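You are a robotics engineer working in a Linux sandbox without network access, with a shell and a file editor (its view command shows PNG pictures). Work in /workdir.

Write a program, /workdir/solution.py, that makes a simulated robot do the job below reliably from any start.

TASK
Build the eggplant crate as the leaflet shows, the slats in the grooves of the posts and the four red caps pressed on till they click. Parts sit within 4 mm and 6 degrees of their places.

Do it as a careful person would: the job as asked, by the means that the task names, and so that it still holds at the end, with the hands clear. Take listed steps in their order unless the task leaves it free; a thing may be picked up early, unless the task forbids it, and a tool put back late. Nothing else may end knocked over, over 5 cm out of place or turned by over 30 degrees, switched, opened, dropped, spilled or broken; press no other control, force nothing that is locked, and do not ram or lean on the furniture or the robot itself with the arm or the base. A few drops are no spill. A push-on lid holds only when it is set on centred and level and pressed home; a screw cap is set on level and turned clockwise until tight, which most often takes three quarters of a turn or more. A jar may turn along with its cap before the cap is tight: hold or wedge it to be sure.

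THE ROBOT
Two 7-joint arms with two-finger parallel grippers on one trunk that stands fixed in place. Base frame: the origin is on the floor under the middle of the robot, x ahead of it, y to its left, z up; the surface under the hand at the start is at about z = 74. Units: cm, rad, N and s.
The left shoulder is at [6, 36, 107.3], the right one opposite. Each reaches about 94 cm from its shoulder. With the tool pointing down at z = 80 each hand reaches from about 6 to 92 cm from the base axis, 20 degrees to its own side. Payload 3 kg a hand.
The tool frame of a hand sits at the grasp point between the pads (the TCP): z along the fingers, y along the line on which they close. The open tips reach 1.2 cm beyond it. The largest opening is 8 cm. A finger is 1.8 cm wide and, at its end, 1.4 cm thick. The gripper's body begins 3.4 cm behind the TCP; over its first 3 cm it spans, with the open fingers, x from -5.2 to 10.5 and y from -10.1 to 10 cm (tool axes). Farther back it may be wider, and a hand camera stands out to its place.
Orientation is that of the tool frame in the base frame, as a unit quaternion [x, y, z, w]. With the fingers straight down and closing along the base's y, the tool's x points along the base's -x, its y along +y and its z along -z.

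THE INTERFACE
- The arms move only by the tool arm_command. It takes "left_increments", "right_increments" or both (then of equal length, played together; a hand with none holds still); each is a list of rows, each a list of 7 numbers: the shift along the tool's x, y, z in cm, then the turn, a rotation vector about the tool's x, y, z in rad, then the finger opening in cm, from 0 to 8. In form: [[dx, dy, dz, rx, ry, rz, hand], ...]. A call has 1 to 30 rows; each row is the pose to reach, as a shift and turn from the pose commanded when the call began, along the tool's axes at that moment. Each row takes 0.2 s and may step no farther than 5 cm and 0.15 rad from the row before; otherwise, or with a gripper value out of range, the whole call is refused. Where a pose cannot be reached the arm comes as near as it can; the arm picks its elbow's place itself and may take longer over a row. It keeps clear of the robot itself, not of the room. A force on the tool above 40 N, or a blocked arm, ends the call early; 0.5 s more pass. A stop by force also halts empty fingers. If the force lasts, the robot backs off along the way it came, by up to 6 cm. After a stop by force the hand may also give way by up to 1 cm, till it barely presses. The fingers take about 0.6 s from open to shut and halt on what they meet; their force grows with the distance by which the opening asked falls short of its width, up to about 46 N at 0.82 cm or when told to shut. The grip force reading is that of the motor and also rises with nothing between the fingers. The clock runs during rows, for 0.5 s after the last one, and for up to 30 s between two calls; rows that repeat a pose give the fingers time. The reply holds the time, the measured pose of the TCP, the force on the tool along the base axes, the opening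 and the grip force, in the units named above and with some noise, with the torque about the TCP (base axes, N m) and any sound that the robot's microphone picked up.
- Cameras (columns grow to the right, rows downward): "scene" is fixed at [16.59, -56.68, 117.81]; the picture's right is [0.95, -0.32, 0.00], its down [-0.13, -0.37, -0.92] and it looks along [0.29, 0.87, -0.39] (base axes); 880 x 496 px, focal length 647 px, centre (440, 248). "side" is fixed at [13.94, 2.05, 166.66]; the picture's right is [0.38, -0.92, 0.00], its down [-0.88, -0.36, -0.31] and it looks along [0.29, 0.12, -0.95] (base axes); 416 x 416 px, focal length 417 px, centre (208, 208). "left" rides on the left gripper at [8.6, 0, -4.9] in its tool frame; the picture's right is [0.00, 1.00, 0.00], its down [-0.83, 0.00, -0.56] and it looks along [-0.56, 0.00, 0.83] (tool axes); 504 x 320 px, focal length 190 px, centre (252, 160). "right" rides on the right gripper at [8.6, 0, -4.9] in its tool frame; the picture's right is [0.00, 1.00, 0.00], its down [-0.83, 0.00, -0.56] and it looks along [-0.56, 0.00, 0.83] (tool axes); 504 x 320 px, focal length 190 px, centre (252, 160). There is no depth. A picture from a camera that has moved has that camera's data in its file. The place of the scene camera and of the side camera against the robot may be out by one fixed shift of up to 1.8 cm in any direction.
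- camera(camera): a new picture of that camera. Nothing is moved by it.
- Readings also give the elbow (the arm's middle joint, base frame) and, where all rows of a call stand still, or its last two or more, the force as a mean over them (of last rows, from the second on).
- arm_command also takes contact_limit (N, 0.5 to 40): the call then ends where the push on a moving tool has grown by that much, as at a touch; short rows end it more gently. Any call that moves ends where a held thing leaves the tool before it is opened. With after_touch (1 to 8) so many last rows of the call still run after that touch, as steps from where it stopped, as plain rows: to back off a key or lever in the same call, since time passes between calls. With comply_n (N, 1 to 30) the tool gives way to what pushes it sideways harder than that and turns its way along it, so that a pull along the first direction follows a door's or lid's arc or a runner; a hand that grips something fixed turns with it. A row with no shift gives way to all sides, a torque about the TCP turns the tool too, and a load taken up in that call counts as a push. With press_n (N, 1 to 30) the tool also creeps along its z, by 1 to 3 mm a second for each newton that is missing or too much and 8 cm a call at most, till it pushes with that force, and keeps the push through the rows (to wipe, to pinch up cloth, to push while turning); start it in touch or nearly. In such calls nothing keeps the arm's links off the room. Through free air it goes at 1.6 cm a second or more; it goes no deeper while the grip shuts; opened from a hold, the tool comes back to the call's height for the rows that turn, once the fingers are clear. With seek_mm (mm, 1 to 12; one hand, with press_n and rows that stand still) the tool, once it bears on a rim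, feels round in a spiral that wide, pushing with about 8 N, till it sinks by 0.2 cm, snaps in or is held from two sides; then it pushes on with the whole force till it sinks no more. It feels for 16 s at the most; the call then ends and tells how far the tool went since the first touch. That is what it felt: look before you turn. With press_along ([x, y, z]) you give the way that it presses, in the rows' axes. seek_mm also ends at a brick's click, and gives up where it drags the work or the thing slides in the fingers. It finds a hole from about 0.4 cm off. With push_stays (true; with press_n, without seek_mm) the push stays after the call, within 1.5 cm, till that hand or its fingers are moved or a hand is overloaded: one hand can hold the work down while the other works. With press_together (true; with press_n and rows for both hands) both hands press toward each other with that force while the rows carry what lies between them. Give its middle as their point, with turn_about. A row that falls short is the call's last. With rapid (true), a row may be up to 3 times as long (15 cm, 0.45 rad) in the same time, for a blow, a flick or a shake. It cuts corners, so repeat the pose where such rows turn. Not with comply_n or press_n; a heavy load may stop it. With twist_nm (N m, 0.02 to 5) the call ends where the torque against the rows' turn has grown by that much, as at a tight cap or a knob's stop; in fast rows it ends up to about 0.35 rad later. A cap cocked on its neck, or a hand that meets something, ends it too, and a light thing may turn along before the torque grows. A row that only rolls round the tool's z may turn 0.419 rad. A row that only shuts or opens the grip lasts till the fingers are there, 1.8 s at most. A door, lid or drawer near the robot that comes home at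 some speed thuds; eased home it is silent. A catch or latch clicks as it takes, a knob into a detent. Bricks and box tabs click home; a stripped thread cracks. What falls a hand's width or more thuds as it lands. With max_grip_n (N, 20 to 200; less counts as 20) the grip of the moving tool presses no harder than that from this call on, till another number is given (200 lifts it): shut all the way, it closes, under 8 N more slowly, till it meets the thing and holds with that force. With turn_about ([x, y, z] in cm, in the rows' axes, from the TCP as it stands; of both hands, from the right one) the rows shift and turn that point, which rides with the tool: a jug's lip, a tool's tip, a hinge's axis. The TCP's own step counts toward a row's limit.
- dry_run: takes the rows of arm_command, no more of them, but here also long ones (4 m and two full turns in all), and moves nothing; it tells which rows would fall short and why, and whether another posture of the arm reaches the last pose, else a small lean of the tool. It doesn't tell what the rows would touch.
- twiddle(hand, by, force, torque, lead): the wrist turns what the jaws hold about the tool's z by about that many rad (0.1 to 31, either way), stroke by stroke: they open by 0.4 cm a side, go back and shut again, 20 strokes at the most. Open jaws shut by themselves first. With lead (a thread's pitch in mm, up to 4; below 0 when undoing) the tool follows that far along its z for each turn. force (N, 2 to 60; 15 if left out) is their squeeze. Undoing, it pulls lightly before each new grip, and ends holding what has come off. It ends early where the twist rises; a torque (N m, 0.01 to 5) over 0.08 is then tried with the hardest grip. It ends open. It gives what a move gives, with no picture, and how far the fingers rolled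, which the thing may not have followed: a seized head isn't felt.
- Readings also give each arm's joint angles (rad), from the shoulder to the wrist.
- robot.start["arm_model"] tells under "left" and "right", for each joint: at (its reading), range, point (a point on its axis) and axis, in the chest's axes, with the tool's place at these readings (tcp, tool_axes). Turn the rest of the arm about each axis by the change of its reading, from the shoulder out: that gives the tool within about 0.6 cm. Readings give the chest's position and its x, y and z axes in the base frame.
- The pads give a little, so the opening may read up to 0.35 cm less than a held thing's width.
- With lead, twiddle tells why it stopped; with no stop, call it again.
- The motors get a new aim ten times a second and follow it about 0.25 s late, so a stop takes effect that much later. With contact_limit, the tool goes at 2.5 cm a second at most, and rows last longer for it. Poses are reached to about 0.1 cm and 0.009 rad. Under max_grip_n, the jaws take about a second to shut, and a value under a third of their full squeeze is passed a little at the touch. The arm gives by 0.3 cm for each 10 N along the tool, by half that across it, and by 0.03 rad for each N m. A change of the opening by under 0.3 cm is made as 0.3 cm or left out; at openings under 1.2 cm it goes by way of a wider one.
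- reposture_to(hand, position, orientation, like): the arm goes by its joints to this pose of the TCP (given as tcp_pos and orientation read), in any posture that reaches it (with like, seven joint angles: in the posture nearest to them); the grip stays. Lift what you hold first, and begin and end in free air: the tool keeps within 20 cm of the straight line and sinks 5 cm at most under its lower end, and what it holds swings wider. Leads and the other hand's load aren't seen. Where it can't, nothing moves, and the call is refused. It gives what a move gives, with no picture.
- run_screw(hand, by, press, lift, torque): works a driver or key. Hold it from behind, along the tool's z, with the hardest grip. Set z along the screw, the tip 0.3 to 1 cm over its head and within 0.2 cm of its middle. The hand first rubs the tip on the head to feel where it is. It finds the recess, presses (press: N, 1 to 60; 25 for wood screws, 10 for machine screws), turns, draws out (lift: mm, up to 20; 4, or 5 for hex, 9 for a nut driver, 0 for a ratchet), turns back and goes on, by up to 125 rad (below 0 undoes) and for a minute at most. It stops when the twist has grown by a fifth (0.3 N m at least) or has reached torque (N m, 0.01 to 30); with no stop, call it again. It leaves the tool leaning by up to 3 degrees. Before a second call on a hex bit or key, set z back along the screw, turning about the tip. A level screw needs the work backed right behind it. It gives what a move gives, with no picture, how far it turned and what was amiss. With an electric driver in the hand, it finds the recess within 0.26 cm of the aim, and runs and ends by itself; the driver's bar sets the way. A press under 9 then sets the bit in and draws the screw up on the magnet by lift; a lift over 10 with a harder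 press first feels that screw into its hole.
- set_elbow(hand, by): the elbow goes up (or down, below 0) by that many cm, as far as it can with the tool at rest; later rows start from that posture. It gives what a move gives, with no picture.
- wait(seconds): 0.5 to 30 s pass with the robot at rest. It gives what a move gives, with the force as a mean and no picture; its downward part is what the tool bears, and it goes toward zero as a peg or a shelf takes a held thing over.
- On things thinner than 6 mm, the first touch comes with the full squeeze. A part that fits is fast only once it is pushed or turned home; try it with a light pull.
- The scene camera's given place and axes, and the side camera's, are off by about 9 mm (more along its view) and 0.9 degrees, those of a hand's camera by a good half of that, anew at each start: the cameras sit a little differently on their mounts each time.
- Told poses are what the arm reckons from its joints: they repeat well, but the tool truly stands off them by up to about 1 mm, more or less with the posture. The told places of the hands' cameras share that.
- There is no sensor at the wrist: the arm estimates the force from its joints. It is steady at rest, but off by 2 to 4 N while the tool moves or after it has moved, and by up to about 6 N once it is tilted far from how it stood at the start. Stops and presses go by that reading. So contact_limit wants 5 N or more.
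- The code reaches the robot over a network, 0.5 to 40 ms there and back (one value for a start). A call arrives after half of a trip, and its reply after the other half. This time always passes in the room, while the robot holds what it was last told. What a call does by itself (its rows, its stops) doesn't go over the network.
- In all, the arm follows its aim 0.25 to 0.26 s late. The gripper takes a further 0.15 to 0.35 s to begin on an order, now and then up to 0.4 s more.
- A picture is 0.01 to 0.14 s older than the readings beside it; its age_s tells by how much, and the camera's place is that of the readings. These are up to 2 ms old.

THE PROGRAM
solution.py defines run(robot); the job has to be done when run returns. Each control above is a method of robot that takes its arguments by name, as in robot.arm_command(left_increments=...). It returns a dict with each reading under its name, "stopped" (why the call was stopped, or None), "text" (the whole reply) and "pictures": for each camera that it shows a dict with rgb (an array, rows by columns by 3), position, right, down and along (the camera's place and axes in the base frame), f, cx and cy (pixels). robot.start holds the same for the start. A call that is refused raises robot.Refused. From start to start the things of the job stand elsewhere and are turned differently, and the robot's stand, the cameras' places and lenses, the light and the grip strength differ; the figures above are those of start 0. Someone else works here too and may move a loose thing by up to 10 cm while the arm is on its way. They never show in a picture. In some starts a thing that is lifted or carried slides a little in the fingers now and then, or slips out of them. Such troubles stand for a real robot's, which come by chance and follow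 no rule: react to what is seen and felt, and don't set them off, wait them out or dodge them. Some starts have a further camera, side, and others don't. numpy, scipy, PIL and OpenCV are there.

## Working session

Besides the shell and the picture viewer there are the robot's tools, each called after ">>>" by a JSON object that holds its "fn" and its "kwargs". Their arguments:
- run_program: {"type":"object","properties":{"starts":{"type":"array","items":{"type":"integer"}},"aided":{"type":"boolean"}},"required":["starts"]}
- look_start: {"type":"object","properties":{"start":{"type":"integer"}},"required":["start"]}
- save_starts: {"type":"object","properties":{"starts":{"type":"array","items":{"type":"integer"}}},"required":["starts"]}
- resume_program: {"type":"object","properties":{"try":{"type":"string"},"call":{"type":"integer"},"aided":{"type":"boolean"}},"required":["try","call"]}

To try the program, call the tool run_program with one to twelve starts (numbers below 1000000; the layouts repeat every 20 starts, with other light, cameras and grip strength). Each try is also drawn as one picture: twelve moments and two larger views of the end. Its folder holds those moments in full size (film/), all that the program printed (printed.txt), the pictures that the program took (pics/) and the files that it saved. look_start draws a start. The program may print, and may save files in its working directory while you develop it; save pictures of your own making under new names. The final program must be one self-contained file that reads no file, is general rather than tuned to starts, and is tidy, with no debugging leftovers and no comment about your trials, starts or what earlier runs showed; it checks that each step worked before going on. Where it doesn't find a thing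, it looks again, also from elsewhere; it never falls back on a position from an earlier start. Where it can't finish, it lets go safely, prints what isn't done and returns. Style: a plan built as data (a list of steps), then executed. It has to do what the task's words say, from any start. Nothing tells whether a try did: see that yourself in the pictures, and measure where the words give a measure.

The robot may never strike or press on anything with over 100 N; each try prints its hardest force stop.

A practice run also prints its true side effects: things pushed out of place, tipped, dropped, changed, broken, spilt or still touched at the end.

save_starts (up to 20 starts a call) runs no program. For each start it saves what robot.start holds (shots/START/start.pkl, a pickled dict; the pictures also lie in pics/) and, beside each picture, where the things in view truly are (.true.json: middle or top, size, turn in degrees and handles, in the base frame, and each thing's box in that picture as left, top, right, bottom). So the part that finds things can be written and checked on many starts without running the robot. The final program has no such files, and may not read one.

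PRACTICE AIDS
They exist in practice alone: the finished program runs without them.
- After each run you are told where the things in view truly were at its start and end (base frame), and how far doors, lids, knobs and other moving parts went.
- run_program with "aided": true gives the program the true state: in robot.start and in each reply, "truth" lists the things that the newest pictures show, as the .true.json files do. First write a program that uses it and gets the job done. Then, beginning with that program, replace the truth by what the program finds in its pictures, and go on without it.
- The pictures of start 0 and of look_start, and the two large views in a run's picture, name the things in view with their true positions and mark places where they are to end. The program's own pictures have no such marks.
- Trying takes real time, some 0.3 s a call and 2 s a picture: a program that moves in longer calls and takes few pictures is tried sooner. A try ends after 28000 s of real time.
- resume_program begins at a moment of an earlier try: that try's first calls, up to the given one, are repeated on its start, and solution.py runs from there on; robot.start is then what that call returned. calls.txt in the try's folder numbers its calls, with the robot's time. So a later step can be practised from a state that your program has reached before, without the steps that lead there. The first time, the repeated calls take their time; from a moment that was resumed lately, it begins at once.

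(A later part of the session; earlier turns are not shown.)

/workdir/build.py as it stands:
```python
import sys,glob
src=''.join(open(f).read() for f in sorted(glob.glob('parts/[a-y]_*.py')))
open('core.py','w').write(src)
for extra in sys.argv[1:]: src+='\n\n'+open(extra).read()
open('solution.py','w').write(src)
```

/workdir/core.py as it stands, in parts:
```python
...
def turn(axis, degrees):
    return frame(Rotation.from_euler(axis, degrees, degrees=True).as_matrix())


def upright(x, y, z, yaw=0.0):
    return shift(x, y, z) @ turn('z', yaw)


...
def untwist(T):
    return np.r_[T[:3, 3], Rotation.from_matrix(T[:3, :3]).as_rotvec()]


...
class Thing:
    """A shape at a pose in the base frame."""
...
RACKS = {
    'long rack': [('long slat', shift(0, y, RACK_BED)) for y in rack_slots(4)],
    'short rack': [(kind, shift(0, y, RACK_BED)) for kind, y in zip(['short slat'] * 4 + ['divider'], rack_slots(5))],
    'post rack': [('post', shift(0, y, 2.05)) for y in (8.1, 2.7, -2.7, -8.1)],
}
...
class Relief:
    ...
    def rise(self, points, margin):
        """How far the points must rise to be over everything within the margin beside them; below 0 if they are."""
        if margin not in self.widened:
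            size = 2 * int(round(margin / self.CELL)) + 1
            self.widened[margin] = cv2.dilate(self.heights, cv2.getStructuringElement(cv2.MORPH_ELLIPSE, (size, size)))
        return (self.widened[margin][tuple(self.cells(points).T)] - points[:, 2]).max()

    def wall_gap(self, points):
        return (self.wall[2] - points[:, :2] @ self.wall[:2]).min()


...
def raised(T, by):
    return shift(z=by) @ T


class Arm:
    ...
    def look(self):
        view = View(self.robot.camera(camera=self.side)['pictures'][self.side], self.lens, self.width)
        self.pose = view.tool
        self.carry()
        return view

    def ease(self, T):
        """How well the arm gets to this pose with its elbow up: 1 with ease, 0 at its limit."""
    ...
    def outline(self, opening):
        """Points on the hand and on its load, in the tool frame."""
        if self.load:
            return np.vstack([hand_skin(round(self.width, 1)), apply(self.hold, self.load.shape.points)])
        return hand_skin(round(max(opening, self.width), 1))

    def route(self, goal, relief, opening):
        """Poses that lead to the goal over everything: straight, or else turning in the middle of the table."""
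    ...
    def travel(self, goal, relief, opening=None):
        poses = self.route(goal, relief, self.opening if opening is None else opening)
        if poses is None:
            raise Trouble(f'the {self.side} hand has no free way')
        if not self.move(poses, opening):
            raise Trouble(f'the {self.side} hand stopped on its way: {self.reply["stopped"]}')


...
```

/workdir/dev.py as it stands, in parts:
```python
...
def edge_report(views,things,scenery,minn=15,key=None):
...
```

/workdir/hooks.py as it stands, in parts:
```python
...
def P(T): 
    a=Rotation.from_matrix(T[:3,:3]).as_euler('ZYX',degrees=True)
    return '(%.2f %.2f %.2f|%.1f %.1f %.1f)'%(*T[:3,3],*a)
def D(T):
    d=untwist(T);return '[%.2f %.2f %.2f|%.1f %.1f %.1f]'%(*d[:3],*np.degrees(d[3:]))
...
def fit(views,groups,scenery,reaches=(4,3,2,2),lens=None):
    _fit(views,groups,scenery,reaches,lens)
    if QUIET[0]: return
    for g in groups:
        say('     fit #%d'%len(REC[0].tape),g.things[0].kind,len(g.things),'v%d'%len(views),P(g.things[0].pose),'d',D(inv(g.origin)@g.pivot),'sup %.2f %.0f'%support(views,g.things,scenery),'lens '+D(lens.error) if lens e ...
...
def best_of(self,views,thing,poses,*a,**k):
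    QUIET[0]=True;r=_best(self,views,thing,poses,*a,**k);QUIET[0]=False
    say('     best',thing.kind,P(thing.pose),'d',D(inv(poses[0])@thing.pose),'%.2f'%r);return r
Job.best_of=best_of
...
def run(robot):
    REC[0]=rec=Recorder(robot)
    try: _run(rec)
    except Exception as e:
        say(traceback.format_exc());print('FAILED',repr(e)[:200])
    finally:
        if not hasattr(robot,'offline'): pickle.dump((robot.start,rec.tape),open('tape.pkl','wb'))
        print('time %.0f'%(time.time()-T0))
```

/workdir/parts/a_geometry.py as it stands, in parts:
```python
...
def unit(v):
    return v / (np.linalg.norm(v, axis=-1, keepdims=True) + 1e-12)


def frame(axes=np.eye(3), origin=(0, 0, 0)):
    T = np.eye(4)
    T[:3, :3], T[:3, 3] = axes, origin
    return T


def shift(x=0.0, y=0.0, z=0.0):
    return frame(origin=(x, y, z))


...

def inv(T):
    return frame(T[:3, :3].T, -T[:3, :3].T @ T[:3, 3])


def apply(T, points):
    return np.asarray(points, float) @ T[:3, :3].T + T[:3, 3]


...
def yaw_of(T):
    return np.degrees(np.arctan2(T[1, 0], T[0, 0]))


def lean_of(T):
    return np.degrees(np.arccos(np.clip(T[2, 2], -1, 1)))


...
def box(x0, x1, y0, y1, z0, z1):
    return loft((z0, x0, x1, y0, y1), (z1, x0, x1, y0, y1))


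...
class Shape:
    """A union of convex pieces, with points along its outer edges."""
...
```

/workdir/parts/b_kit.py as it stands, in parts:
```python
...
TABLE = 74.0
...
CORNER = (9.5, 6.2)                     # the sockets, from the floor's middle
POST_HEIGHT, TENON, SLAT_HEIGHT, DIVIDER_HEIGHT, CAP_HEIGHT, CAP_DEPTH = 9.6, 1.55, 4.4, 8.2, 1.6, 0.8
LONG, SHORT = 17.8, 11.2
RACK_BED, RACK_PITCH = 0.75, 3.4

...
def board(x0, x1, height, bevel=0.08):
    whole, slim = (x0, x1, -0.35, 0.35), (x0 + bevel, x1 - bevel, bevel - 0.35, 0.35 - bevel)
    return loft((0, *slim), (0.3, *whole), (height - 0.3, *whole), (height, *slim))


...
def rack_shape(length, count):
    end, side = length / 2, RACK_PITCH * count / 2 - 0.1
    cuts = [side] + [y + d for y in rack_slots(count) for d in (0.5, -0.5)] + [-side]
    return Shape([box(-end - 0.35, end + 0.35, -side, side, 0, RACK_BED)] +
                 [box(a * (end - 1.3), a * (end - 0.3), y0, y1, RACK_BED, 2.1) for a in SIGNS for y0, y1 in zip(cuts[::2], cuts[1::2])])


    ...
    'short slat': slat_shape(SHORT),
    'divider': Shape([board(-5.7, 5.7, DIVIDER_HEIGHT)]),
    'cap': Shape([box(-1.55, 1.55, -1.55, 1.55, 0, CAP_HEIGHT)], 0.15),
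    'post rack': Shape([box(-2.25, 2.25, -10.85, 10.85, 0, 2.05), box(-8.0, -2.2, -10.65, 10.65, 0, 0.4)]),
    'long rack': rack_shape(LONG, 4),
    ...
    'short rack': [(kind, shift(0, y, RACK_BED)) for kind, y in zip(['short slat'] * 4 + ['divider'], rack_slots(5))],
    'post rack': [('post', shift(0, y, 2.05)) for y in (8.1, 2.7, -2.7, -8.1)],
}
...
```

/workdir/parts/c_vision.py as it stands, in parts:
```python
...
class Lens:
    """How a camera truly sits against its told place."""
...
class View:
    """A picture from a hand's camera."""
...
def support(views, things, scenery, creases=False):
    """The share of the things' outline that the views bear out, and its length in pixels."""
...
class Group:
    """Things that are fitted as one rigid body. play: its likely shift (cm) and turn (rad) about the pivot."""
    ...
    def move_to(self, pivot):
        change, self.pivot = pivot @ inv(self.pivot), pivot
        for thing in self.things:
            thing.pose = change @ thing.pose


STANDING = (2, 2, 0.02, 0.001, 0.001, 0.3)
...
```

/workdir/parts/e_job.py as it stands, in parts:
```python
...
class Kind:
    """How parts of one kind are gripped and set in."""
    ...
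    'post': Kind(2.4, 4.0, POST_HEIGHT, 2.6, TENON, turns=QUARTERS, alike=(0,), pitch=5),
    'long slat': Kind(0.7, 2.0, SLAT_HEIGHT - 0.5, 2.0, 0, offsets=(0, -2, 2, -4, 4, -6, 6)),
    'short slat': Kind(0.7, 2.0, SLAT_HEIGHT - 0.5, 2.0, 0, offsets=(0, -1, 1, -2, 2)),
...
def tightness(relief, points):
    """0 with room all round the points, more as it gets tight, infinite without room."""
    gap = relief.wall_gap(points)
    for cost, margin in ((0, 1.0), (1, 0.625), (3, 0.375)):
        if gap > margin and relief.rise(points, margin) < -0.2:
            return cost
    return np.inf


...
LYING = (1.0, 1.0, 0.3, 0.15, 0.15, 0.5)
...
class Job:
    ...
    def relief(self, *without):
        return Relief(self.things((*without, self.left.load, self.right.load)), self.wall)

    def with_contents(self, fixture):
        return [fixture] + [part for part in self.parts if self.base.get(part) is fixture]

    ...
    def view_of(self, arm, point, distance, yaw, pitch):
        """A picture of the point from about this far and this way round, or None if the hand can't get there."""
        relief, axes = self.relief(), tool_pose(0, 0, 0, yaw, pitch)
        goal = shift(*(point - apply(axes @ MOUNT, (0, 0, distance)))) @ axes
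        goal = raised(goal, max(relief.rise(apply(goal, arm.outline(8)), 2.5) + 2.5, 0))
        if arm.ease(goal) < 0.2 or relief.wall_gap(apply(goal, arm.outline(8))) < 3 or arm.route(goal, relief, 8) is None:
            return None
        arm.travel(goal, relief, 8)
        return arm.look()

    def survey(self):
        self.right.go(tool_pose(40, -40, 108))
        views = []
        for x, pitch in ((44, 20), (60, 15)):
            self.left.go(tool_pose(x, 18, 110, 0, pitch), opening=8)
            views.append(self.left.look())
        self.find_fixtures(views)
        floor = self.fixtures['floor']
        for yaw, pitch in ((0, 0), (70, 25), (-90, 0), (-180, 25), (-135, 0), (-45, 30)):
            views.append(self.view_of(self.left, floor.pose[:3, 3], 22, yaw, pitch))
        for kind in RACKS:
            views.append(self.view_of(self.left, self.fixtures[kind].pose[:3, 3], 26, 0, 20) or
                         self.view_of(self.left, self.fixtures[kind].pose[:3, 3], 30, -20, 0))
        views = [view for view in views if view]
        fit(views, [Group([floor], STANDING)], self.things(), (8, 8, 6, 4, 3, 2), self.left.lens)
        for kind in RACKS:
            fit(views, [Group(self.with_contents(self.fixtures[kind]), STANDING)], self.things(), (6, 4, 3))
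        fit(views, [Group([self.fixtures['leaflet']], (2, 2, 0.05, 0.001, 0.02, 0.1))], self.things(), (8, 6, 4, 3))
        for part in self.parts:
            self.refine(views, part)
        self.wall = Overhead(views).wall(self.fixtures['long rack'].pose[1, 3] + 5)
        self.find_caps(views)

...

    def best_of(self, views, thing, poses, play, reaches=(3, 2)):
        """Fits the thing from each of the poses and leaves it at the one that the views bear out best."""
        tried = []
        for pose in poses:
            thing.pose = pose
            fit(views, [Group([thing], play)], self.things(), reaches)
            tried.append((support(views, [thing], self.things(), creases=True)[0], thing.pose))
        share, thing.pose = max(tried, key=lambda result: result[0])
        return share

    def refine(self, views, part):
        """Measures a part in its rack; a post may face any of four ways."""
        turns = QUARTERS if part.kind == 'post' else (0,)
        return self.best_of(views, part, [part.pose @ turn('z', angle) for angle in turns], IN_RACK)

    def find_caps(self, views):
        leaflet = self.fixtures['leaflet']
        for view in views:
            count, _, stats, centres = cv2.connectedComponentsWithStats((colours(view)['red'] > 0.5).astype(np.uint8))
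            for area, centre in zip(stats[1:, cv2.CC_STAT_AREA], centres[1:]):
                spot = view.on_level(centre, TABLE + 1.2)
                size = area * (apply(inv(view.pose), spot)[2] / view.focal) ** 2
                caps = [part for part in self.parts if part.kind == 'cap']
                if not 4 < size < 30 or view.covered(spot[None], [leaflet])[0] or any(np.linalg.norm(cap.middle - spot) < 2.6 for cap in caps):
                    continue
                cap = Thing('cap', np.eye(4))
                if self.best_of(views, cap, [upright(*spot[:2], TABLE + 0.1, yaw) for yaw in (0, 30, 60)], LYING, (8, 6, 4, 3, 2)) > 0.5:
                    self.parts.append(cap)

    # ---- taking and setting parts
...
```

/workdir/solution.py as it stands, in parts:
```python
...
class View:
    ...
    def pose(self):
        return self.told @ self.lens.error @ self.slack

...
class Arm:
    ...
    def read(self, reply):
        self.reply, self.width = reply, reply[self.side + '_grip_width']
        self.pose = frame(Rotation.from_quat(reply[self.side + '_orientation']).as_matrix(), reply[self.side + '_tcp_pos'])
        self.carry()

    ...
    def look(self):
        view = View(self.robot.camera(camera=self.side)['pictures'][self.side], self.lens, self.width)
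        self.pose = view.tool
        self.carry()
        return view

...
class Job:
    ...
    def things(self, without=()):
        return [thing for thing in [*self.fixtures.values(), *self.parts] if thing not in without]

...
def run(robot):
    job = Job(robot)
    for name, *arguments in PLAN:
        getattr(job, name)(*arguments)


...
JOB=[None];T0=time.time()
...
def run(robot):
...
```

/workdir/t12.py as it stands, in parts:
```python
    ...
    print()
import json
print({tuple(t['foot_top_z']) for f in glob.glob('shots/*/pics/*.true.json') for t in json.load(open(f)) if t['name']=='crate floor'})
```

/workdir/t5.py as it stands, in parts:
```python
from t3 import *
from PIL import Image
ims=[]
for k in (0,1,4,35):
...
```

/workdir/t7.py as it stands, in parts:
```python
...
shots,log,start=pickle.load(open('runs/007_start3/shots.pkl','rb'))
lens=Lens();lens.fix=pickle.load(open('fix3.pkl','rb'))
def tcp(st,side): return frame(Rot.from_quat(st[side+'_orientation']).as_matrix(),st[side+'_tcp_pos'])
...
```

```bash
cd /workdir; sed 's/\], /] /; s/, /,/g' runs/009_start2/log.txt | grep -v '^  #[0-9] \|^  #1[0-9] ' | head -62 | cut -c1-200
```

```text
== survey #0 t 0
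     fit #20 floor 1 v9 (56.05 22.15 74.00|91.8 -0.0 -0.0) d [0.15 -0.30 0.00|-0.0 -0.0 1.8] sup 0.88 10484 lens [0.02 0.03 -0.68|-0.3 0.1 -0.4]
     fit #20 long rack 5 v9 (53.39 45.22 73.99|-3.5 -0.0 0.0) d [-0.13 0.22 -0.01|0.0 -0.0 -0.5] sup 0.63 5317 
     fit #20 short rack 6 v9 (49.63 -0.10 74.01|4.1 -0.0 -0.1) d [0.37 -0.12 0.01|-0.1 -0.0 1.1] sup 0.93 7306 
     fit #20 post rack 5 v9 (41.86 21.17 73.99|-0.7 -0.2 0.0) d [-0.14 0.17 -0.01|0.0 -0.2 -0.7] sup 0.76 11482 
     fit #20 leaflet 1 v9 (70.22 21.67 73.98|9.6 -0.7 -0.0) d [0.49 0.09 -0.02|-0.0 -0.7 0.6] sup 0.97 2029 
     best long slat (53.68 50.23 74.74|-3.6 -0.0 -0.7) d [-0.01 -0.09 0.00|-0.7 -0.0 -0.1] 0.76
     best long slat (53.49 46.91 74.74|-3.2 0.1 0.2) d [0.00 -0.01 0.00|0.2 0.1 0.3] 0.54
     best long slat (53.31 43.57 74.74|-3.5 -0.1 0.9) d [0.02 0.04 -0.00|0.9 -0.1 -0.1] 0.64
     best long slat (53.06 40.14 74.73|-3.5 -0.0 0.2) d [-0.02 -0.00 -0.00|0.2 -0.0 -0.0] 0.54
     best short slat (49.14 6.67 74.76|4.1 -0.1 -0.4) d [-0.00 -0.01 0.01|-0.3 -0.1 0.0] 0.92
     best short slat (49.39 3.28 74.76|4.1 -0.1 -0.3) d [0.00 -0.01 0.00|-0.2 -0.1 0.0] 0.91
     best short slat (49.63 -0.10 74.76|4.1 -0.1 0.0) d [0.01 -0.00 0.00|0.1 -0.1 0.0] 0.91
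     best short slat (49.88 -3.50 74.76|4.2 -0.1 -0.0) d [0.01 -0.01 0.00|0.0 -0.1 0.1] 0.91
     best divider (50.06 -6.86 74.76|4.1 0.0 0.0) d [-0.04 0.03 -0.00|0.1 0.0 0.1] 0.76
     best post (41.92 29.27 76.04|-90.6 0.2 0.1) d [-0.04 0.01 -0.00|0.0 0.1 -89.8] 0.93
     best post (41.83 23.86 76.04|-0.6 -0.0 0.0) d [-0.06 -0.01 0.00|-0.0 0.2 0.1] 0.90
     best post (41.76 18.45 76.04|-90.6 0.0 -0.0) d [-0.05 -0.02 0.00|-0.2 0.1 -89.8] 0.91
     best post (41.72 13.05 76.03|179.3 0.1 0.0) d [-0.03 -0.02 0.00|0.0 0.1 180.0] 0.94
     best cap (34.31 7.77 73.88|83.3 -2.0 -1.3) d [-0.08 -0.04 -0.22|0.4 -2.6 83.3] 0.93
     best cap (36.17 44.96 73.93|48.9 -0.2 -1.6) d [0.05 0.01 -0.17|-1.5 -0.9 48.9] 0.81
     best cap (36.50 -3.79 73.89|79.0 -1.9 -0.8) d [-0.04 -0.10 -0.21|0.6 -2.1 79.0] 0.85
     best cap (36.30 2.44 73.90|5.9 -1.3 0.9) d [-0.04 -0.07 -0.20|0.9 -1.2 5.9] 0.86
== fit_part ('post',-1,-1) #20 t 43
   choose post (41.72 13.05 76.03|179.3 0.1 0.0) grip (0.00 0.00 8.27|90.0 5.0 0.0) 0.7s
  #21 l [41.74,13.04,89.93,-90.8,4.95,0.21] err [0.04,-0.02,0.03] w 4.0 F [-1.21,1.28,-0.47] ey 32  
     fit #22 post rack 5 v1 (41.90 21.14 74.00|-0.7 -0.1 0.0) d [0.04 -0.03 0.01|-0.0 0.0 0.0] sup 0.91 1020 
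     best post (41.76 13.05 76.04|179.5 0.1 -0.2) d [0.00 -0.02 -0.00|-0.2 -0.1 0.2] 0.92
  #23 l [41.79,13.02,84.34,-90.23,4.94,0.23] err [0.05,-0.03,0.02] w 4.0 F [-0.09,0.51,-0.46] ey 31 {'contact_limit': 8} 
  #24 l [41.78,13.01,84.35,-90.41,5.35,-0.02] err [0.04,-0.04,0.03] w 2.39 F [-0.08,0.45,-0.41] ey 31  
  #25 l [41.77,13.06,86.8,-90.41,5.35,-0.02] err [0.03,0.01,-0.02] w 2.39 F [-0.82,0.37,-0.54] ey 31  
  #26 l [62.56,12.82,86.83,-177.93,5.04,0.09] err [0.01,-0.03,-0.01] w 2.39 F [-1.64,0.96,0.01] ey 34  
     fit #27 floor 1 v1 (56.04 22.14 74.01|91.8 -0.1 -0.0) d [-0.01 0.01 0.01|-0.0 -0.0 -0.0] sup 0.85 985 
     fit #27 post 1 v1 (62.43 12.75 78.54|92.2 0.2 0.6) d [0.00 0.01 -0.02|-0.1 -0.8 -0.1] sup 0.90 403 
  #28 l [62.57,12.85,85.95,-178.41,5.16,-0.27] err [-0.01,-0.04,-0.01] w 2.39 F [-1.63,0.7,0.0] ey 34  
  #29 l [62.58,12.83,84.27,-178.41,5.73,-0.26] err [0.04,-0.04,0.19] w 2.39 F [-1.02,1.57,3.4] ey 34 {'contact_limit': 7} 
  #30 l [62.57,12.81,84.08,-178.41,5.73,-0.26] err [0.03,-0.06,-0.0] w 4.0 F [-0.6,1.5,0.87] ey 34  
  #31 l [62.52,12.83,90.69,-178.41,5.73,-0.26] err [-0.02,-0.04,0.01] w 4.0 F [0.0,0.94,0.34] ey 34  
     fit #32 floor 1 v1 (56.06 22.15 74.01|91.9 -0.1 -0.1) d [0.01 -0.02 0.00|-0.0 -0.0 0.1] sup 0.94 875 
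     fit #32 post 1 v1 (62.78 12.82 75.92|92.8 -0.2 -1.5) d [-0.02 -0.23 0.12|-1.5 -0.2 0.9] sup 0.94 227 
== fit_part ('post',-1,1) #32 t 70
   choose post (41.87 23.83 76.05|-0.6 0.0 0.0) grip (0.00 0.00 8.34|-90.0 10.0 0.0) 0.5s
  #33 l [41.9,23.77,89.97,-90.73,9.82,0.02] err [0.03,-0.06,-0.02] w 4.0 F [-1.22,0.98,0.19] ey 33  
     fit #34 post rack 4 v1 (41.90 21.17 74.00|-0.8 -0.1 0.0) d [0.00 0.03 0.01|0.0 0.0 -0.1] sup 0.87 1132 
     best post (41.88 23.85 76.06|-1.1 0.0 -0.0) d [0.01 -0.02 -0.00|-0.0 -0.0 -0.4] 0.88
  #35 l [41.92,23.84,84.43,-91.05,10.06,0.07] err [0.04,-0.06,0.02] w 4.0 F [-2.28,-0.32,-0.18] ey 33 {'contact_limit': 8} 
  #36 l [41.92,23.84,84.43,-91.05,10.06,0.07] err [0.04,-0.06,0.02] w 2.42 F [-2.36,-0.26,-0.17] ey 33  
  #37 l [41.86,23.9,86.88,-91.05,10.06,0.07] err [-0.02,0.0,-0.03] w 2.42 F [-0.8,0.38,-0.68] ey 33  
  #38 l [50.12,12.39,86.92,-88.43,10.3,0.22] err [-0.05,-0.03,0.01] w 2.39 F [-0.47,-0.26,-0.5] ey 31  
     fit #39 floor 2 v1 (56.09 22.17 74.01|91.8 -0.1 -0.0) d [0.02 -0.03 0.00|0.0 0.0 -0.1] sup 0.81 1745 
     fit #39 post 1 v1 (50.12 12.50 78.52|1.6 0.0 0.5) d [0.01 0.01 -0.01|0.2 0.3 0.0] sup 0.91 366 
  #40 l [50.21,12.44,86.04,-87.97,9.74,0.01] err [-0.02,-0.03,0.0] w 2.39 F [-1.35,0.35,0.06] ey 31  
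  #41 l [50.23,12.46,84.33,-88.26,9.81,0.39] err [0.04,-0.02,0.17] w 2.39 F [-2.31,0.68,4.25] ey 31 {'contact_limit': 7} 
  #42 l [50.24,12.47,84.34,-88.42,9.65,0.38] err [0.05,-0.01,0.18] w 4.0 F [-0.88,0.07,-0.71] ey 31  
  #43 l [50.19,12.43,90.73,-88.42,9.65,0.38] err [0.0,-0.05,-0.03] w 4.0 F [0.08,-0.12,0.37] ey 32  
     fit #44 floor 2 v1 (56.05 22.11 74.01|91.9 -0.0 -0.0) d [-0.06 0.04 -0.00|0.0 0.0 0.2] sup 0.85 1497 
     fit #44 post 1 v1 (50.21 12.40 75.93|1.9 -0.1 0.3) d [0.02 -0.08 0.13|0.3 -0.1 0.1] sup 0.97 206 
== fit_part ('post',1,-1) #44 t 91
   choose post (41.80 18.46 76.06|-90.6 0.0 -0.0) grip (0.00 0.00 8.27|90.0 5.0 0.0) 0.3s
  #45 l [41.82,18.48,89.97,-0.69,5.16,-0.03] err [0.01,0.02,0.04] w 4.0 F [0.44,0.65,-1.2] ey 32  
     fit #46 post rack 3 v1 (41.88 21.15 74.00|-0.9 -0.1 0.0) d [-0.02 -0.02 -0.00|-0.0 0.0 -0.1] sup 0.89 1118 
     best post (41.77 18.43 76.06|-91.0 -0.1 -0.3) d [-0.00 -0.01 0.00|-0.3 -0.0 -0.2] 0.88
```

```bash
cd /workdir; cat > replay.py <<'E'
import pickle,sys,os,types,numpy as np
class End(Exception): pass
class Fake:
    offline=True
    def __init__(s,d,stop=None):
        s.start,s.tape=pickle.load(open(d+'/tape.pkl','rb'));s.k=0;s.stop=stop or len(s.tape)
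    class Refused(Exception): pass
    def __getattr__(s,name):
        def call(**kw):
            if s.k>=s.stop: raise End('end of tape')
            n,k,r=s.tape[s.k]
            if n!=name: raise End('diverged at %d: %s vs %s'%(s.k,n,name))
            s.k+=1;return r
        return call
def replay(d,stop=None,src=None):
    m=types.ModuleType('sol');sys.modules['sol']=m
    exec(compile(open(src or d+'/solution.py').read(),'sol','exec'),m.__dict__)
    m.VIEWS={};f=Fake(d,stop);look=m.Arm.look
    def l(self):
        v=look(self);m.VIEWS[f.k]=v;j=m.JOB[0];v.state=[(t,t.pose.copy()) for t in j.things()];return v
    m.Arm.look=l;m.run(f);m.tape=f.tape
    return m,m.JOB[0]
E
cat > t13.py <<'E'
from replay import *
from dev import *
m,j=replay('runs/009_start2')
print(j.wall,list(m.VIEWS))
V=[v for k,v in m.VIEWS.items() if k<=20]
for t,p in m.VIEWS[22].state: t.pose=p
S=j.things()
edge_report(V,[j.fixtures['floor']],S,25,key=lambda mid,ax,x:(mid[0]>=0 and mid[1]>=-0.1))
edge_report(V,[j.fixtures['short rack']],S,15)
edge_report(V,[j.fixtures['post rack']],S,15)
edge_report(V,[p for p in j.parts if p.kind=='cap'],S,8)
E
python t13.py
```

```text
Traceback (most recent call last):
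  File "/workdir/t13.py", line 3, in <module>
    m,j=replay('runs/009_start2')
        ~~~~~~^^^^^^^^^^^^^^^^^^^
  File "/workdir/replay.py", line 18, in replay
    m.VIEWS={};f=Fake(d,stop);look=m.Arm.look
                 ~~~~^^^^^^^^
  File "/workdir/replay.py", line 6, in __init__
    s.start,s.tape=pickle.load(open(d+'/tape.pkl','rb'));s.k=0;s.stop=stop or len(s.tape)
                               ~~~~^^^^^^^^^^^^^^^^^^^^
FileNotFoundError: [Errno 2] No such file or directory: 'runs/009_start2/tape.pkl'
```

```bash
cd /workdir; ls -la runs/009_start2; cat runs/009_start2/printed.txt | tail -5; ls runs/009_start2/pics | head -8; ls -la runs/005_start3/shots.pkl; head -c 900 runs/009_start2/calls.txt
```

```text
total 1668
drwxr-xr-x  4 agent agent    4096 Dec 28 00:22 .
drwxr-xr-x 19 agent agent    4096 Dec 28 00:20 ..
-rw-r--r--  1 agent agent    1403 Jan  1  1970 calls.txt
drwxr-xr-x  2 agent agent    4096 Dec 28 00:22 film
-rw-r--r--  1 agent agent 1611983 Jan  1  1970 film.png
-rw-r--r--  1 agent agent   11606 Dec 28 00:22 log.txt
drwxr-xr-x  2 agent agent    4096 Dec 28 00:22 pics
-rw-r--r--  1 agent agent      53 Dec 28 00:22 printed.txt
-rw-r--r--  1 agent agent   54634 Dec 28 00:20 solution.py
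FAILED Trouble('no long slat can be taken')
time 137
000_left.json
000_left.png
000_right.json
000_right.png
000_scene.json
000_scene.png
000_side.json
000_side.png
-rw-r--r-- 1 agent agent 21013468 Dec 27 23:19 runs/005_start3/shots.pkl
1 2.8 s arm_command
2 5.1 s arm_command
3 5.1 s camera
4 6.8 s arm_command
5 6.8 s camera
6 21.4 s arm_command
7 21.4 s camera
8 25.1 s arm_command
9 25.1 s camera
10 29.9 s arm_command
11 31.8 s arm_command
12 31.8 s camera
13 34.4 s arm_command
14 34.4 s camera
15 38.7 s arm_command
16 38.7 s camera
17 41.6 s arm_command
18 41.6 s camera
19 44.1 s arm_command
20 44.1 s camera
21 56.6 s arm_command
22 56.6 s camera
23 60.3 s arm_command
24 62.2 s arm_command
25 64.1 s arm_command
26 68.5 s arm_command
27 68.5 s camera
28 70.0 s arm_command
29 72.7 s arm_command
30 74.6 s arm_command
31 76.5 s arm_command
32 76.5 s camera
33 80.7 s arm_command
34 80.7 s camera
35 84.4 s arm_command
36 86.3 s arm_command
37 88.2 s arm_command
38 91.8 s arm_command
39 91.8 s camera
40 93.2 s arm_command
41 96.0 s arm_command
42 98.1 s arm_command
43 100.0 s arm_command
44 100.0 s camera
45 104.0 s arm_comm
```

```bash
cd /workdir; python - <<'E'
s=open('hooks.py').read()
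s=s.replace("""        if not hasattr(robot,'offline'): pickle.dump((robot.start,rec.tape),open('tape.pkl','wb'))""",
"""        if type(robot).__name__!='Fake':
            def lean(r): return {**r,'pictures':{c:{k:v for k,v in p.items() if k!='rgb'} for c,p in r['pictures'].items()}} if isinstance(r,dict) and r.get('pictures') else r
            with open('tape.pkl','wb') as f: pickle.dump((lean(robot.start),[(n,k,lean(r)) for n,k,r in rec.tape]),f)""")
open('hooks.py','w').write(s)
s=open('replay.py').read()
s=s.replace("s.k=0;s.stop=stop or len(s.tape)","s.k=0;s.stop=stop or len(s.tape);s.d=d;s.fill(s.start,0)")
s=s.replace("    class Refused","""    def fill(s,r,k):
        for c,p in (r.get('pictures') or {}).items(): p['rgb']=np.array(Image.open('%s/pics/%03d_%s.png'%(s.d,k,c)).convert('RGB'))
    class Refused""").replace("s.k+=1;return r","s.k+=1;s.fill(r,s.k);return r").replace("class End","from PIL import Image\nclass End")
open('replay.py','w').write(s)
s=open('dev.py').read()
s+='''
import json
from PIL import Image
def load_view(d,k,lens,opening=8,side='left'):
    p=json.load(open('%s/pics/%03d_%s.json'%(d,k,side)));p['rgb']=np.array(Image.open('%s/pics/%03d_%s.png'%(d,k,side)).convert('RGB'))
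    return View(p,lens,opening)
'''
open('dev.py','w').write(s)
E
cat runs/009_start2/pics/003_left.json; cat > t13.py <<'E'
from dev import *
shots,log,start=pickle.load(open('runs/005_start3/shots.pkl','rb'))
lens=Lens();lens.error=pickle.load(open('fix3.pkl','rb'))
V=[View(s['pictures']['left'],lens,8) for s in shots]
F=Thing('floor',upright(58.2,21.5,74,-87))
R={k:Thing(k,T) for k,T in (('post rack',upright(43.47,21.78,74,10.65)),('short rack',upright(50.53,-2.38,74,9.3)),('long rack',upright(51.4,46.05,74,23)))}
C={k:[Thing(n,R[k].pose@T) for n,T in RACKS[k]] for k in R}
for p,a in zip(C['post rack'],(-90,0,-90,180)): p.pose=p.pose@turn('z',a)
caps=[Thing('cap',upright(36.3,39.9,74,145)),Thing('cap',upright(39.1,-2.5,74,-55))]
S=[F,*R.values(),*sum(C.values(),[]),*caps]
Z=(1,1,0.3,0.001,0.001,0.1)
G=[Group([F],STANDING)]+[Group([R[k]],STANDING) for k in R]+[Group([p],Z) for p in S[4:]]
fit(V[1:],G,S,(4,3,2,2),lens)
print(untwist(lens.error).round(3),[(t.kind[:6],round(t.pose[2,3],2)) for t in S])
big=lambda mid,ax,x:abs(x).max()>0.035
edge_report(V[1:16],[F],S,60,key=lambda mid,ax,x:(mid[0]>=-0.1 and mid[1]>=-0.1))
for k in R: edge_report(V,[R[k]],S,40,key=big)
edge_report(V,caps,S,15)
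edge_report(V,C['post rack']+C['short rack']+C['long rack'],S,40,key=big)
E
python t13.py
```

```text
[-0.299  0.164 -0.928  0.007 -0.009  0.011] [('floor', np.float64(74.02)), ('post r', np.float64(73.98)), ('short ', np.float64(73.99)), ('long r', np.float64(74.0)), ('post', np.float64(76.09)), ('post', np.float64(76.09)), ('post', np.float64(76.1)), ('post', np.float64(76.11)), ('short ', np.float64(74.85)), ('short ', np.float64(74.85)), ('short ', np.float64(74.86)), ('short ', np.float64(74.86)), ('divide', np.float64(74.83)), ('long s', np.float64(74.75)), ('long s', np.float64(74.77)), ('long s', np.float64(74.78)), ('long s', np.float64(74.79)), ('cap', np.float64(73.93)), ('cap', np.float64(74.09))]
floor (0.0) y=2.20-0.00 z=1.80-0.02 n 454
floor x=10.90-0.01 (-0.0) z=1.80+0.01 n 420
floor (0.0) y=3.00-0.00 z=1.80+0.02 n 375
floor (0.0) y=7.40-0.01 z=1.80-0.00 n 551
floor x=0.50+0.03 (-0.0) z=3.20+0.03 n 380
floor x=1.23-0.02 (-0.0) z=3.20-0.02 n 330
floor (9.5) y=7.60-0.01 z=1.80+0.02? n 78
floor (-0.0) y=3.00+0.08 z=0.00-0.15? n 82
floor (-0.0) y=2.20-0.08? z=0.00+0.02? n 62
post rack x=-2.25+0.01 (-0.0) z=2.05-0.11 n 532
post rack (0.0) y=-10.85+0.05 z=2.05-0.11 n 202
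post rack (0.0) y=10.85-0.05 z=2.05-0.13 n 105
post rack x=2.25+0.12 (-0.0) z=2.05-0.08 n 1017
post rack (-5.1) y=-10.65-0.16 z=0.40+0.03 n 227
post rack (-5.1) y=10.65+0.07 z=0.40+0.14? n 131
post rack x=2.25+0.14 y=-10.85+0.08 (1.0) n 46
post rack x=2.25+0.12 (0.0) z=0.00+0.14 n 575
post rack (-0.0) y=-10.85+0.06? z=0.00+0.11? n 88
post rack (-5.1) y=-10.65-0.05? z=0.00-0.03? n 63
short rack x=-5.95-0.04 (-0.0) z=0.75-0.06? n 285
short rack (-0.0) y=8.40-0.02 z=0.00+0.17 n 527
short rack (0.0) y=8.40-0.03 z=0.75-0.08 n 518
short rack x=5.95+0.03 (-0.0) z=0.75-0.11? n 248
short rack x=5.30+0.04 (1.7) z=2.10-0.01? n 49
short rack x=5.95+0.01 (0.0) z=0.00+0.07? n 77
long rack x=-9.25-0.01 (-0.0) z=0.75-0.11? n 255
long rack (-0.0) y=-6.70-0.03 z=0.00+0.06 n 567
long rack (0.0) y=-6.70-0.03 z=0.75-0.18 n 494
long rack (0.0) y=6.70-0.03 z=0.75-0.21? n 48
long rack x=-7.60+0.02 (-3.4) z=2.10-0.07? n 41
cap x=-1.55+0.02? y=-1.55+0.06? (0.8) n 57
cap x=-1.55+0.02? (0.0) z=0.00+0.12? n 148
cap x=-1.55+0.05 (-0.0) z=1.60-0.05 n 216
cap x=-1.55-0.01 y=1.55-0.02 (0.8) n 59
cap (0.0) y=-1.55+0.09 z=1.60-0.05 n 206
cap (-0.0) y=1.55+0.02? z=0.00+0.11? n 142
cap (0.0) y=1.55-0.00 z=1.60-0.01 n 211
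cap x=1.55-0.03 (-0.0) z=1.60-0.07 n 207
cap x=1.55-0.02? y=1.55+0.02? (0.8) n 58
cap (-0.0) y=-1.55+0.06? z=0.00+0.07? n 16
cap x=1.55-0.03? (0.0) z=0.00+0.01? n 21
post (-0.8) y=1.20+0.01 z=9.32+0.04 n 40
post (0.8) y=0.40-0.00 z=9.32+0.04? n 65
post (-0.4) y=-1.20-0.01 z=0.00-0.11? n 120
post x=-1.20+0.00 (-0.3) z=0.00-0.12? n 108
post x=-1.20-0.01? (0.8) z=0.00-0.11? n 42
short slat (-0.0) y=0.35+0.00 z=0.50+0.05 n 724
short slat (-4.8) y=0.35-0.09 z=4.10+0.31 n 137
short slat (4.8) y=0.35-0.05 z=4.10+0.12? n 146
divider (0.0) y=-0.27+0.04 z=8.20+0.00 n 328
divider (-0.0) y=0.35+0.02? z=0.30-0.04? n 45
divider (0.0) y=0.35-0.07 z=7.90+0.32 n 94
divider x=5.70-0.06 y=0.35+0.02 (4.1) n 160
long slat (-0.0) y=-0.35-0.00 z=0.50+0.05 n 1027
long slat (-8.1) y=-0.35+0.01? z=4.10-0.07? n 89
short slat (-0.0) y=-0.35-0.01 z=0.50+0.12? n 170cat: runs/009_start2/pics/003_left.json: No such file or directory
```

```bash
cd /workdir; python - <<'E'
import re
def sub(f,*pairs):
    s=open(f).read()
    for a,b in pairs:
        assert a in s,a
        s=s.replace(a,b)
    open(f,'w').write(s)
open('ed.py','w').write('''def sub(f,*pairs):
    s=open(f).read()
    for a,b in pairs:
        assert a in s,a
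        s=s.replace(a,b)
    open(f,'w').write(s)
''')
sub('parts/b_kit.py',("9.6, 1.55, 4.4, 8.2, 1.6, 0.8","9.7, 1.5, 4.4, 8.2, 1.55, 0.8"),("RACK_BED, RACK_PITCH = 0.75, 3.4","RACK_BED, RACK_PITCH = 0.8, 3.4"),
("-side, side, 0, RACK_BED)]","-side, side, 0, 0.62)]"),("y0, y1, RACK_BED, 2.1)","y0, y1, 0.62, 2.07)"),
("Shape([box(-2.25, 2.25, -10.85, 10.85, 0, 2.05), box(-8.0, -2.2, -10.65, 10.65, 0, 0.4)])","Shape([box(-2.3, 2.3, -10.8, 10.8, 0, 1.95), box(-8.05, -2.3, -10.8, 10.8, 0, 0.4)])"),
("shift(0, y, 2.05)","shift(0, y, 1.95)"),("box(-1.55, 1.55, -1.55, 1.55, 0, CAP_HEIGHT)","box(-1.53, 1.53, -1.53, 1.53, 0, CAP_HEIGHT)"),
("board(-5.7, 5.7, DIVIDER_HEIGHT)","board(-5.67, 5.67, DIVIDER_HEIGHT, 0.06)"))
sub('parts/e_job.py',
("Kind(0.7, 2.0, SLAT_HEIGHT - 0.5, 2.0,","Kind(0.7, 1.9, SLAT_HEIGHT - 0.5, 1.8,"),
("((0, 1.0), (1, 0.625), (3, 0.375))","((0, 0.875), (1, 0.5), (3, 0.25))"),
("""        goal = raised(goal, max(relief.rise(apply(goal, arm.outline(8)), 2.5) + 2.5, 0))
        if arm.ease(goal) < 0.2 or relief.wall_gap(apply(goal, arm.outline(8))) < 3 or arm.route(goal, relief, 8) is None:
            return None
        arm.travel(goal, relief, 8)
        return arm.look()
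""","""        hand, inward = arm.outline(8), unit(np.array([50, 20 * arm.sign]) - goal[:2, 3])
        for way in range(0, 15, 2):
            pose = shift(*way * inward) @ goal
            pose = raised(pose, max(relief.rise(apply(pose, hand), 2.5) + 2.5, 0))
            if arm.ease(pose) > 0.2 and relief.wall_gap(apply(pose, hand)) > 2.5 and arm.route(pose, relief, 8):
                arm.travel(pose, relief, 8)
                return arm.look()
        return None
"""),
("""            views.append(self.view_of(self.left, self.fixtures[kind].pose[:3, 3], 26, 0, 20) or
                         self.view_of(self.left, self.fixtures[kind].pose[:3, 3], 30, -20, 0))
""","""            views.append(self.view_of(self.left, self.fixtures[kind].pose[:3, 3], 24, -20, 15))
"""),
("""            fit(views, [Group(self.with_contents(self.fixtures[kind]), STANDING)], self.things(), (6, 4, 3))
""","""            rack = self.fixtures[kind]
            self.best_of(views, self.with_contents(rack), [rack.pose @ shift(y=y) for y in (0, -0.8, 0.8)], STANDING, (6, 4, 3))
"""),
("""    def best_of(self, views, thing, poses, play, reaches=(3, 2)):
        \"\"\"Fits the thing from each of the poses and leaves it at the one that the views bear out best.\"\"\"
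        tried = []
        for pose in poses:
            thing.pose = pose
            fit(views, [Group([thing], play)], self.things(), reaches)
            tried.append((support(views, [thing], self.things(), creases=True)[0], thing.pose))
        share, thing.pose = max(tried, key=lambda result: result[0])
        return share
""","""    def best_of(self, views, things, poses, play, reaches=(3, 2)):
        \"\"\"Fits things as one body, starting with the first at each of the poses; keeps the fit that the views bear out best.\"\"\"
        group, tried = Group(things, play), []
        for pose in poses:
            group.move_to(pose)
            group.origin = pose
            fit(views, [group], self.things(), reaches)
            tried.append((support(views, things, self.things(), creases=True)[0], group.pivot))
        share, pose = max(tried, key=lambda result: result[0])
        group.move_to(pose)
        return share
"""),
("self.best_of(views, part, [part","self.best_of(views, [part], [part"),
("""                if self.best_of(views, cap, [upright(*spot[:2], TABLE + 0.1, yaw) for yaw in (0, 30, 60)], LYING, (8, 6, 4, 3, 2)) > 0.5:
                    self.parts.append(cap)
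""","""                if self.best_of(views, [cap], [upright(*spot[:2], TABLE + 0.1, yaw) for yaw in (0, 30, 60)], LYING, (8, 6, 4, 3, 2)) > 0.5:
                    if lean_of(cap.pose) < 4:
                        under = self.relief().rise(np.array([[*cap.pose[:2, 3], 0]]), 0)
                        self.best_of(views, [cap], [upright(*cap.pose[:2, 3], under, yaw_of(cap.pose))], STANDING)
                    self.parts.append(cap)
"""))
sub('parts/a_geometry.py',("""def inv(T):
    return frame(T[:3, :3].T, -T[:3, :3].T @ T[:3, 3])""","""def inv(T):
    return np.linalg.inv(T)"""))
sub('hooks.py',("thing.kind,P(thing.pose),'d',D(inv(poses[0])@thing.pose)","thing[0].kind,P(thing[0].pose),'d',D(inv(poses[0])@thing[0].pose)"))
E
python build.py hooks.py; cat > lg.sh <<'E'
#!/bin/bash
# lg.sh RUN from-pattern n
sed 's/\], /] /; s/, /,/g' runs/$1*/log.txt | sed -n "/$2/,\$p" | head -${3:-40} | cut -c1-${4:-190}
E
chmod +x lg.sh
```

```text
(no output)
```

>>> {"fn": "run_program", "kwargs": {"starts": [9], "aided": true}}

```text
start 9: the program ran to its end; ended at 406 s after 187 calls; force stops 0; side effects: none; picture: runs/010_start9/film.png
truly, at the start (base frame, cm): crate floor middle [69.6, 24.8, 75.6], turned -97.0 degrees; corner post middle [52.1, 33.5, 80.1], turned -90.0 degrees; corner post middle [52.2, 28.1, 80.1], turned 0.0 degrees; corner post middle [52.2, 22.7, 80.1], turned -90.0 degrees; corner post middle [52.3, 17.3, 80.1], turned -180.0 degrees; long slat middle [60.0, 55.5, 77.0], turned 7.0 degrees; short slat middle [56.7, 9.7, 77.0], turned 0.0 degrees; long slat middle [60.4, 52.1, 77.0], turned 7.0 degrees; short slat middle [56.7, 6.3, 77.0], turned 0.0 degrees; long slat middle [60.8, 48.7, 77.0], turned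 7.0 degrees; short slat middle [56.7, 2.9, 77.0], turned 0.0 degrees; long slat middle [61.2, 45.4, 77.0], turned 7.0 degrees; short slat middle [56.7, -0.5, 77.0], turned 0.0 degrees; divider middle [56.7, -3.9, 78.9], turned 0.0 degrees; corner cap middle [44.6, 46.4, 74.8], turned 55.0 degrees; corner cap middle [45.1, 32.4, 75.2], turned 38.0 degrees
truly, at the end (base frame, cm): crate floor middle [69.5, 24.9, 75.6], turned -98.0 degrees; corner post middle [74.4, 14.6, 80.0], turned 82.0 degrees; corner post middle [62.1, 16.3, 80.0], turned -7.0 degrees; corner post middle [64.6, 35.1, 80.0], turned -98.0 degrees; corner post middle [76.9, 33.4, 80.0], turned 173.0 degrees; long slat middle [60.0, 55.5, 77.0], turned 7.0 degrees; short slat middle [70.7, 34.3, 78.0], turned -8.0 degrees; long slat middle [60.0, 52.1, 77.0], turned 7.0 degrees; short slat middle [68.2, 15.5, 82.4], turned -8.0 degrees; long slat middle [75.7, 23.9, 78.0], turned -98.0 degrees; short slat middle [70.7, 34.3, 82.4], turned -8.0 degrees; long slat middle [63.4, 25.8, 78.0], turned -98.0 degrees; short slat middle [68.3, 15.5, 78.0], turned -8.0 degrees; divider middle [56.6, -3.8, 78.9], turned -1.0 degrees; corner cap middle [44.6, 46.4, 74.8], turned 55.0 degrees; corner cap middle [45.1, 32.4, 75.2], turned 38.0 degrees
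FAILED Trouble('no long slat can be taken')
time 441
```

```bash
cd /workdir; ./lg.sh 010 "== fit_part ('long slat',-1,0)" 75 170 | grep -v "^  #.* l .*ey [0-9]*  $" | head -60
```

```text
== fit_part ('long slat',-1,0) #71 t 148
   choose long slat (60.68 52.28 74.79|-173.2 0.1 -0.0) grip (4.00 0.00 3.44|180.0 10.0 0.0) 3.1s
     fit #74 long rack 5 v1 (60.83 50.59 74.01|-173.2 -0.0 -0.0) d [0.11 0.05 0.02|0.0 -0.0 -0.0] sup 0.72 1654 
     best long slat (60.45 52.21 74.81|-173.2 0.0 -0.0) d [0.13 -0.00 0.00|-0.0 -0.0 -0.0] 0.91
  #75 l [56.49,51.78,78.22,6.83,10.1,0.37] err [-0.06,-0.01,-0.02] w 1.89 F [-1.06,1.82,0.87] ey 43 {'contact_limit': 8} 
  #77 l [56.49,51.77,80.75,6.81,9.64,0.23] err [-0.06,-0.02,0.01] w 0.0 F [-1.97,-0.09,0.1] ey 42  stopped in row 7 (left hand): the held thing left the tool; the command
     fit #80 floor 5 v1 (69.50 25.00 74.00|-97.8 0.1 -0.0) d [-0.04 -0.00 0.01|-0.0 -0.0 0.1] sup 0.91 2042 
     fit #80 post 1 v1 (64.59 35.22 75.86|-98.7 -0.1 -0.0) d [0.01 0.00 0.00|-0.0 0.0 -0.4] sup 0.94 229 
     fit #80 post 1 v1 (62.05 16.42 75.87|-7.7 0.0 -0.5) d [0.00 0.00 0.00|0.0 0.0 -0.0] sup 0.00 0 
     fit #80 long slat 1 v1 (63.22 25.82 86.65|82.4 -0.6 0.1) d [-0.04 -0.02 0.00|0.0 0.3 -0.1] sup 0.40 276 
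  #83 l [63.89,29.88,79.27,-98.1,9.95,0.43] err [0.01,-0.0,0.01] w 0.0 F [-1.05,-0.26,2.02] ey 37 {'contact_limit': 7} 
     fit #86 floor 5 v1 (69.48 25.04 73.99|-97.7 0.1 -0.1) d [-0.03 -0.02 -0.01|-0.0 -0.0 0.0] sup 0.87 2018 
     fit #86 long slat 1 v1 (63.33 25.87 75.72|82.0 -1.1 0.2) d [-0.01 -0.01 -0.08|0.1 -1.1 -0.3] sup 0.42 272 
== fit_part ('long slat',1,0) #86 t 174
   choose long slat (61.03 48.89 74.81|-173.3 -0.1 -0.5) grip (0.00 0.00 3.44|180.0 10.0 0.0) 1.8s
     fit #88 long rack 4 v1 (60.71 50.61 74.02|-173.1 -0.0 -0.0) d [0.11 -0.03 0.01|-0.0 -0.0 0.1] sup 0.69 1955 
     best long slat (60.90 48.91 74.82|-173.2 -0.1 -0.5) d [0.02 -0.00 -0.00|-0.0 -0.1 -0.0] 0.83
  #89 l [60.98,48.87,78.25,6.94,10.1,0.38] err [-0.02,-0.0,0.03] w 1.89 F [0.36,0.02,0.27] ey 41 {'contact_limit': 8} 
     fit #94 floor 6 v1 (69.49 25.04 74.00|-97.7 0.0 -0.1) d [-0.01 0.01 0.01|-0.0 -0.0 0.0] sup 0.80 2333 
     fit #94 post 1 v1 (76.88 33.62 75.82|172.0 -0.0 -0.0) d [0.01 0.00 0.00|0.0 0.0 -0.2] sup 0.91 213 
     fit #94 post 1 v1 (74.37 14.79 75.80|82.5 -0.0 -0.1) d [-0.00 -0.01 0.00|0.0 -0.0 -0.2] sup 0.97 42 
     fit #94 long slat 1 v1 (75.58 24.53 86.60|82.5 -4.6 -0.2) d [0.07 0.02 0.11|-0.0 4.6 0.0] sup 0.68 567 
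  #97 l [75.57,24.06,80.1,-97.88,5.44,-0.13] err [-0.01,0.0,-0.0] w 0.63 F [-0.59,-1.5,2.45] ey 35 {'contact_limit': 7} 
     fit #100 floor 6 v1 (69.51 25.05 74.01|-97.7 0.0 -0.1) d [-0.01 0.01 0.01|-0.0 0.0 -0.1] sup 0.78 2667 
     fit #100 long slat 1 v1 (75.63 24.12 75.69|82.3 -0.6 0.3) d [-0.08 -0.04 -0.10|0.2 -0.5 -0.1] sup 0.92 460 
== fit_part ('short slat',-1,0) #100 t 211
   choose short slat (56.69 9.79 74.79|-0.3 0.0 -0.3) grip (-2.00 0.00 3.37|0.0 5.0 0.0) 1.7s
     fit #102 short rack 6 v1 (56.64 3.01 74.00|-0.3 0.0 0.0) d [-0.02 0.01 0.01|0.0 0.0 -0.0] sup 0.95 2015 
     best short slat (56.67 9.80 74.80|-0.4 -0.0 -0.1) d [-0.01 0.00 0.00|0.1 -0.1 -0.1] 0.88
  #103 l [54.81,9.75,78.2,-0.7,4.93,-0.26] err [0.02,-0.06,0.04] w 1.92 F [-0.06,0.33,0.95] ey 28 {'contact_limit': 8} 
     fit #107 floor 7 v1 (69.43 25.01 74.03|-97.8 0.0 -0.1) d [0.05 -0.07 0.01|0.0 -0.0 -0.1] sup 0.75 2534 
     fit #107 post 1 v1 (64.53 35.25 75.90|-98.4 -0.1 -0.1) d [-0.01 -0.02 0.00|0.0 0.0 0.3] sup 0.93 252 
     fit #107 post 1 v1 (76.85 33.57 75.85|171.5 -0.0 -0.0) d [-0.00 -0.01 -0.00|0.0 -0.0 -0.4] sup 0.67 36 
     fit #107 short slat 1 v1 (70.63 34.48 86.68|-7.8 1.6 0.1) d [-0.05 0.02 0.02|-0.0 1.5 0.0] sup 0.89 273 
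  #110 l [68.74,34.67,79.29,-8.14,3.34,0.11] err [-0.04,0.0,0.01] w 0.63 F [-0.92,0.27,3.57] ey 37 {'contact_limit': 7} 
     fit #113 floor 7 v1 (69.43 25.00 74.01|-97.8 0.1 -0.1) d [0.01 -0.00 -0.01|0.0 0.0 0.0] sup 0.72 2658 
     fit #113 short slat 1 v1 (70.63 34.42 75.87|-8.0 0.6 0.2) d [-0.05 -0.01 0.04|0.2 0.5 -0.1] sup 0.97 100 
== hold_divider #113 t 245
  #115 r [51.72,3.04,88.93,-0.11,0.0,0.11] err [-0.02,0.03,-0.01] w 8.01 F [-1.2,1.57,-0.35] ey -24  
  #117 r [56.69,3.51,89.69,89.94,20.2,-0.34] err [0.05,-0.01,-0.03] w 8.01 F [-2.26,2.2,0.65] ey -22  
  #119 r [56.2,3.2,89.71,160.02,20.12,0.08] err [0.04,0.01,-0.01] w 8.01 F [-0.77,0.61,0.23] ey -26  
  #122 r [57.13,2.68,89.76,-40.18,19.93,-0.18] err [0.11,-0.01,0.04] w 8.01 F [-1.15,0.37,-0.9] ey -25  
     fit #123 short rack 5 v4 (56.71 3.00 74.00|-0.4 0.0 0.0) d [0.07 -0.01 -0.00|0.0 0.0 -0.1] sup 0.87 6295 lens [-0.38 0.05 -0.12|-0.6 0.2 -0.5]
   choose divider (56.65 -3.78 74.79|-0.4 0.1 0.1) grip (0.00 0.00 7.54|0.0 10.0 0.0) 0.1s
  #124 r [56.7,-3.82,87.32,-0.46,9.98,-0.04] err [0.04,-0.03,-0.01] w 1.95 F [-1.31,1.52,0.4] ey -26  
     fit #125 short rack 5 v1 (56.71 3.01 73.99|-0.4 0.0 0.0) d [-0.00 0.01 -0.01|-0.0 -0.0 0.1] sup 0.87 1873 
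     best divider (56.64 -3.76 74.78|-0.2 0.1 0.2) d [-0.01 0.01 -0.00|0.1 0.0 0.2] 0.82
  #126 r [56.67,-3.83,82.47,0.0,10.1,0.0] err [0.04,0.01,0.03] w 1.95 F [-1.23,1.69,-0.38] ey -25 {'contact_limit': 8} 
  #127 r [56.67,-3.83,82.47,0.0,10.1,0.0] err [0.04,0.01,0.03] w 0.63 F [-1.29,1.61,-0.32] ey -25  
  #128 r [56.65,-3.87,84.98,0.0,10.1,0.0] err [0.02,-0.03,0.04] w 0.63 F [-1.25,2.02,-1.97] ey -25  
  #129 r [44.99,-41.97,96.96,0.14,10.21,0.24] err [-0.01,0.03,0.02] w 0.63 F [-1.21,1.33,-1.23] ey -37  
== fit_part ('short slat',1,0) #129 t 270
   choose short slat (56.70 -0.39 74.79|-0.4 0.2 -0.0) grip (-2.00 0.00 3.37|0.0 5.0 0.0) 3.9s
```

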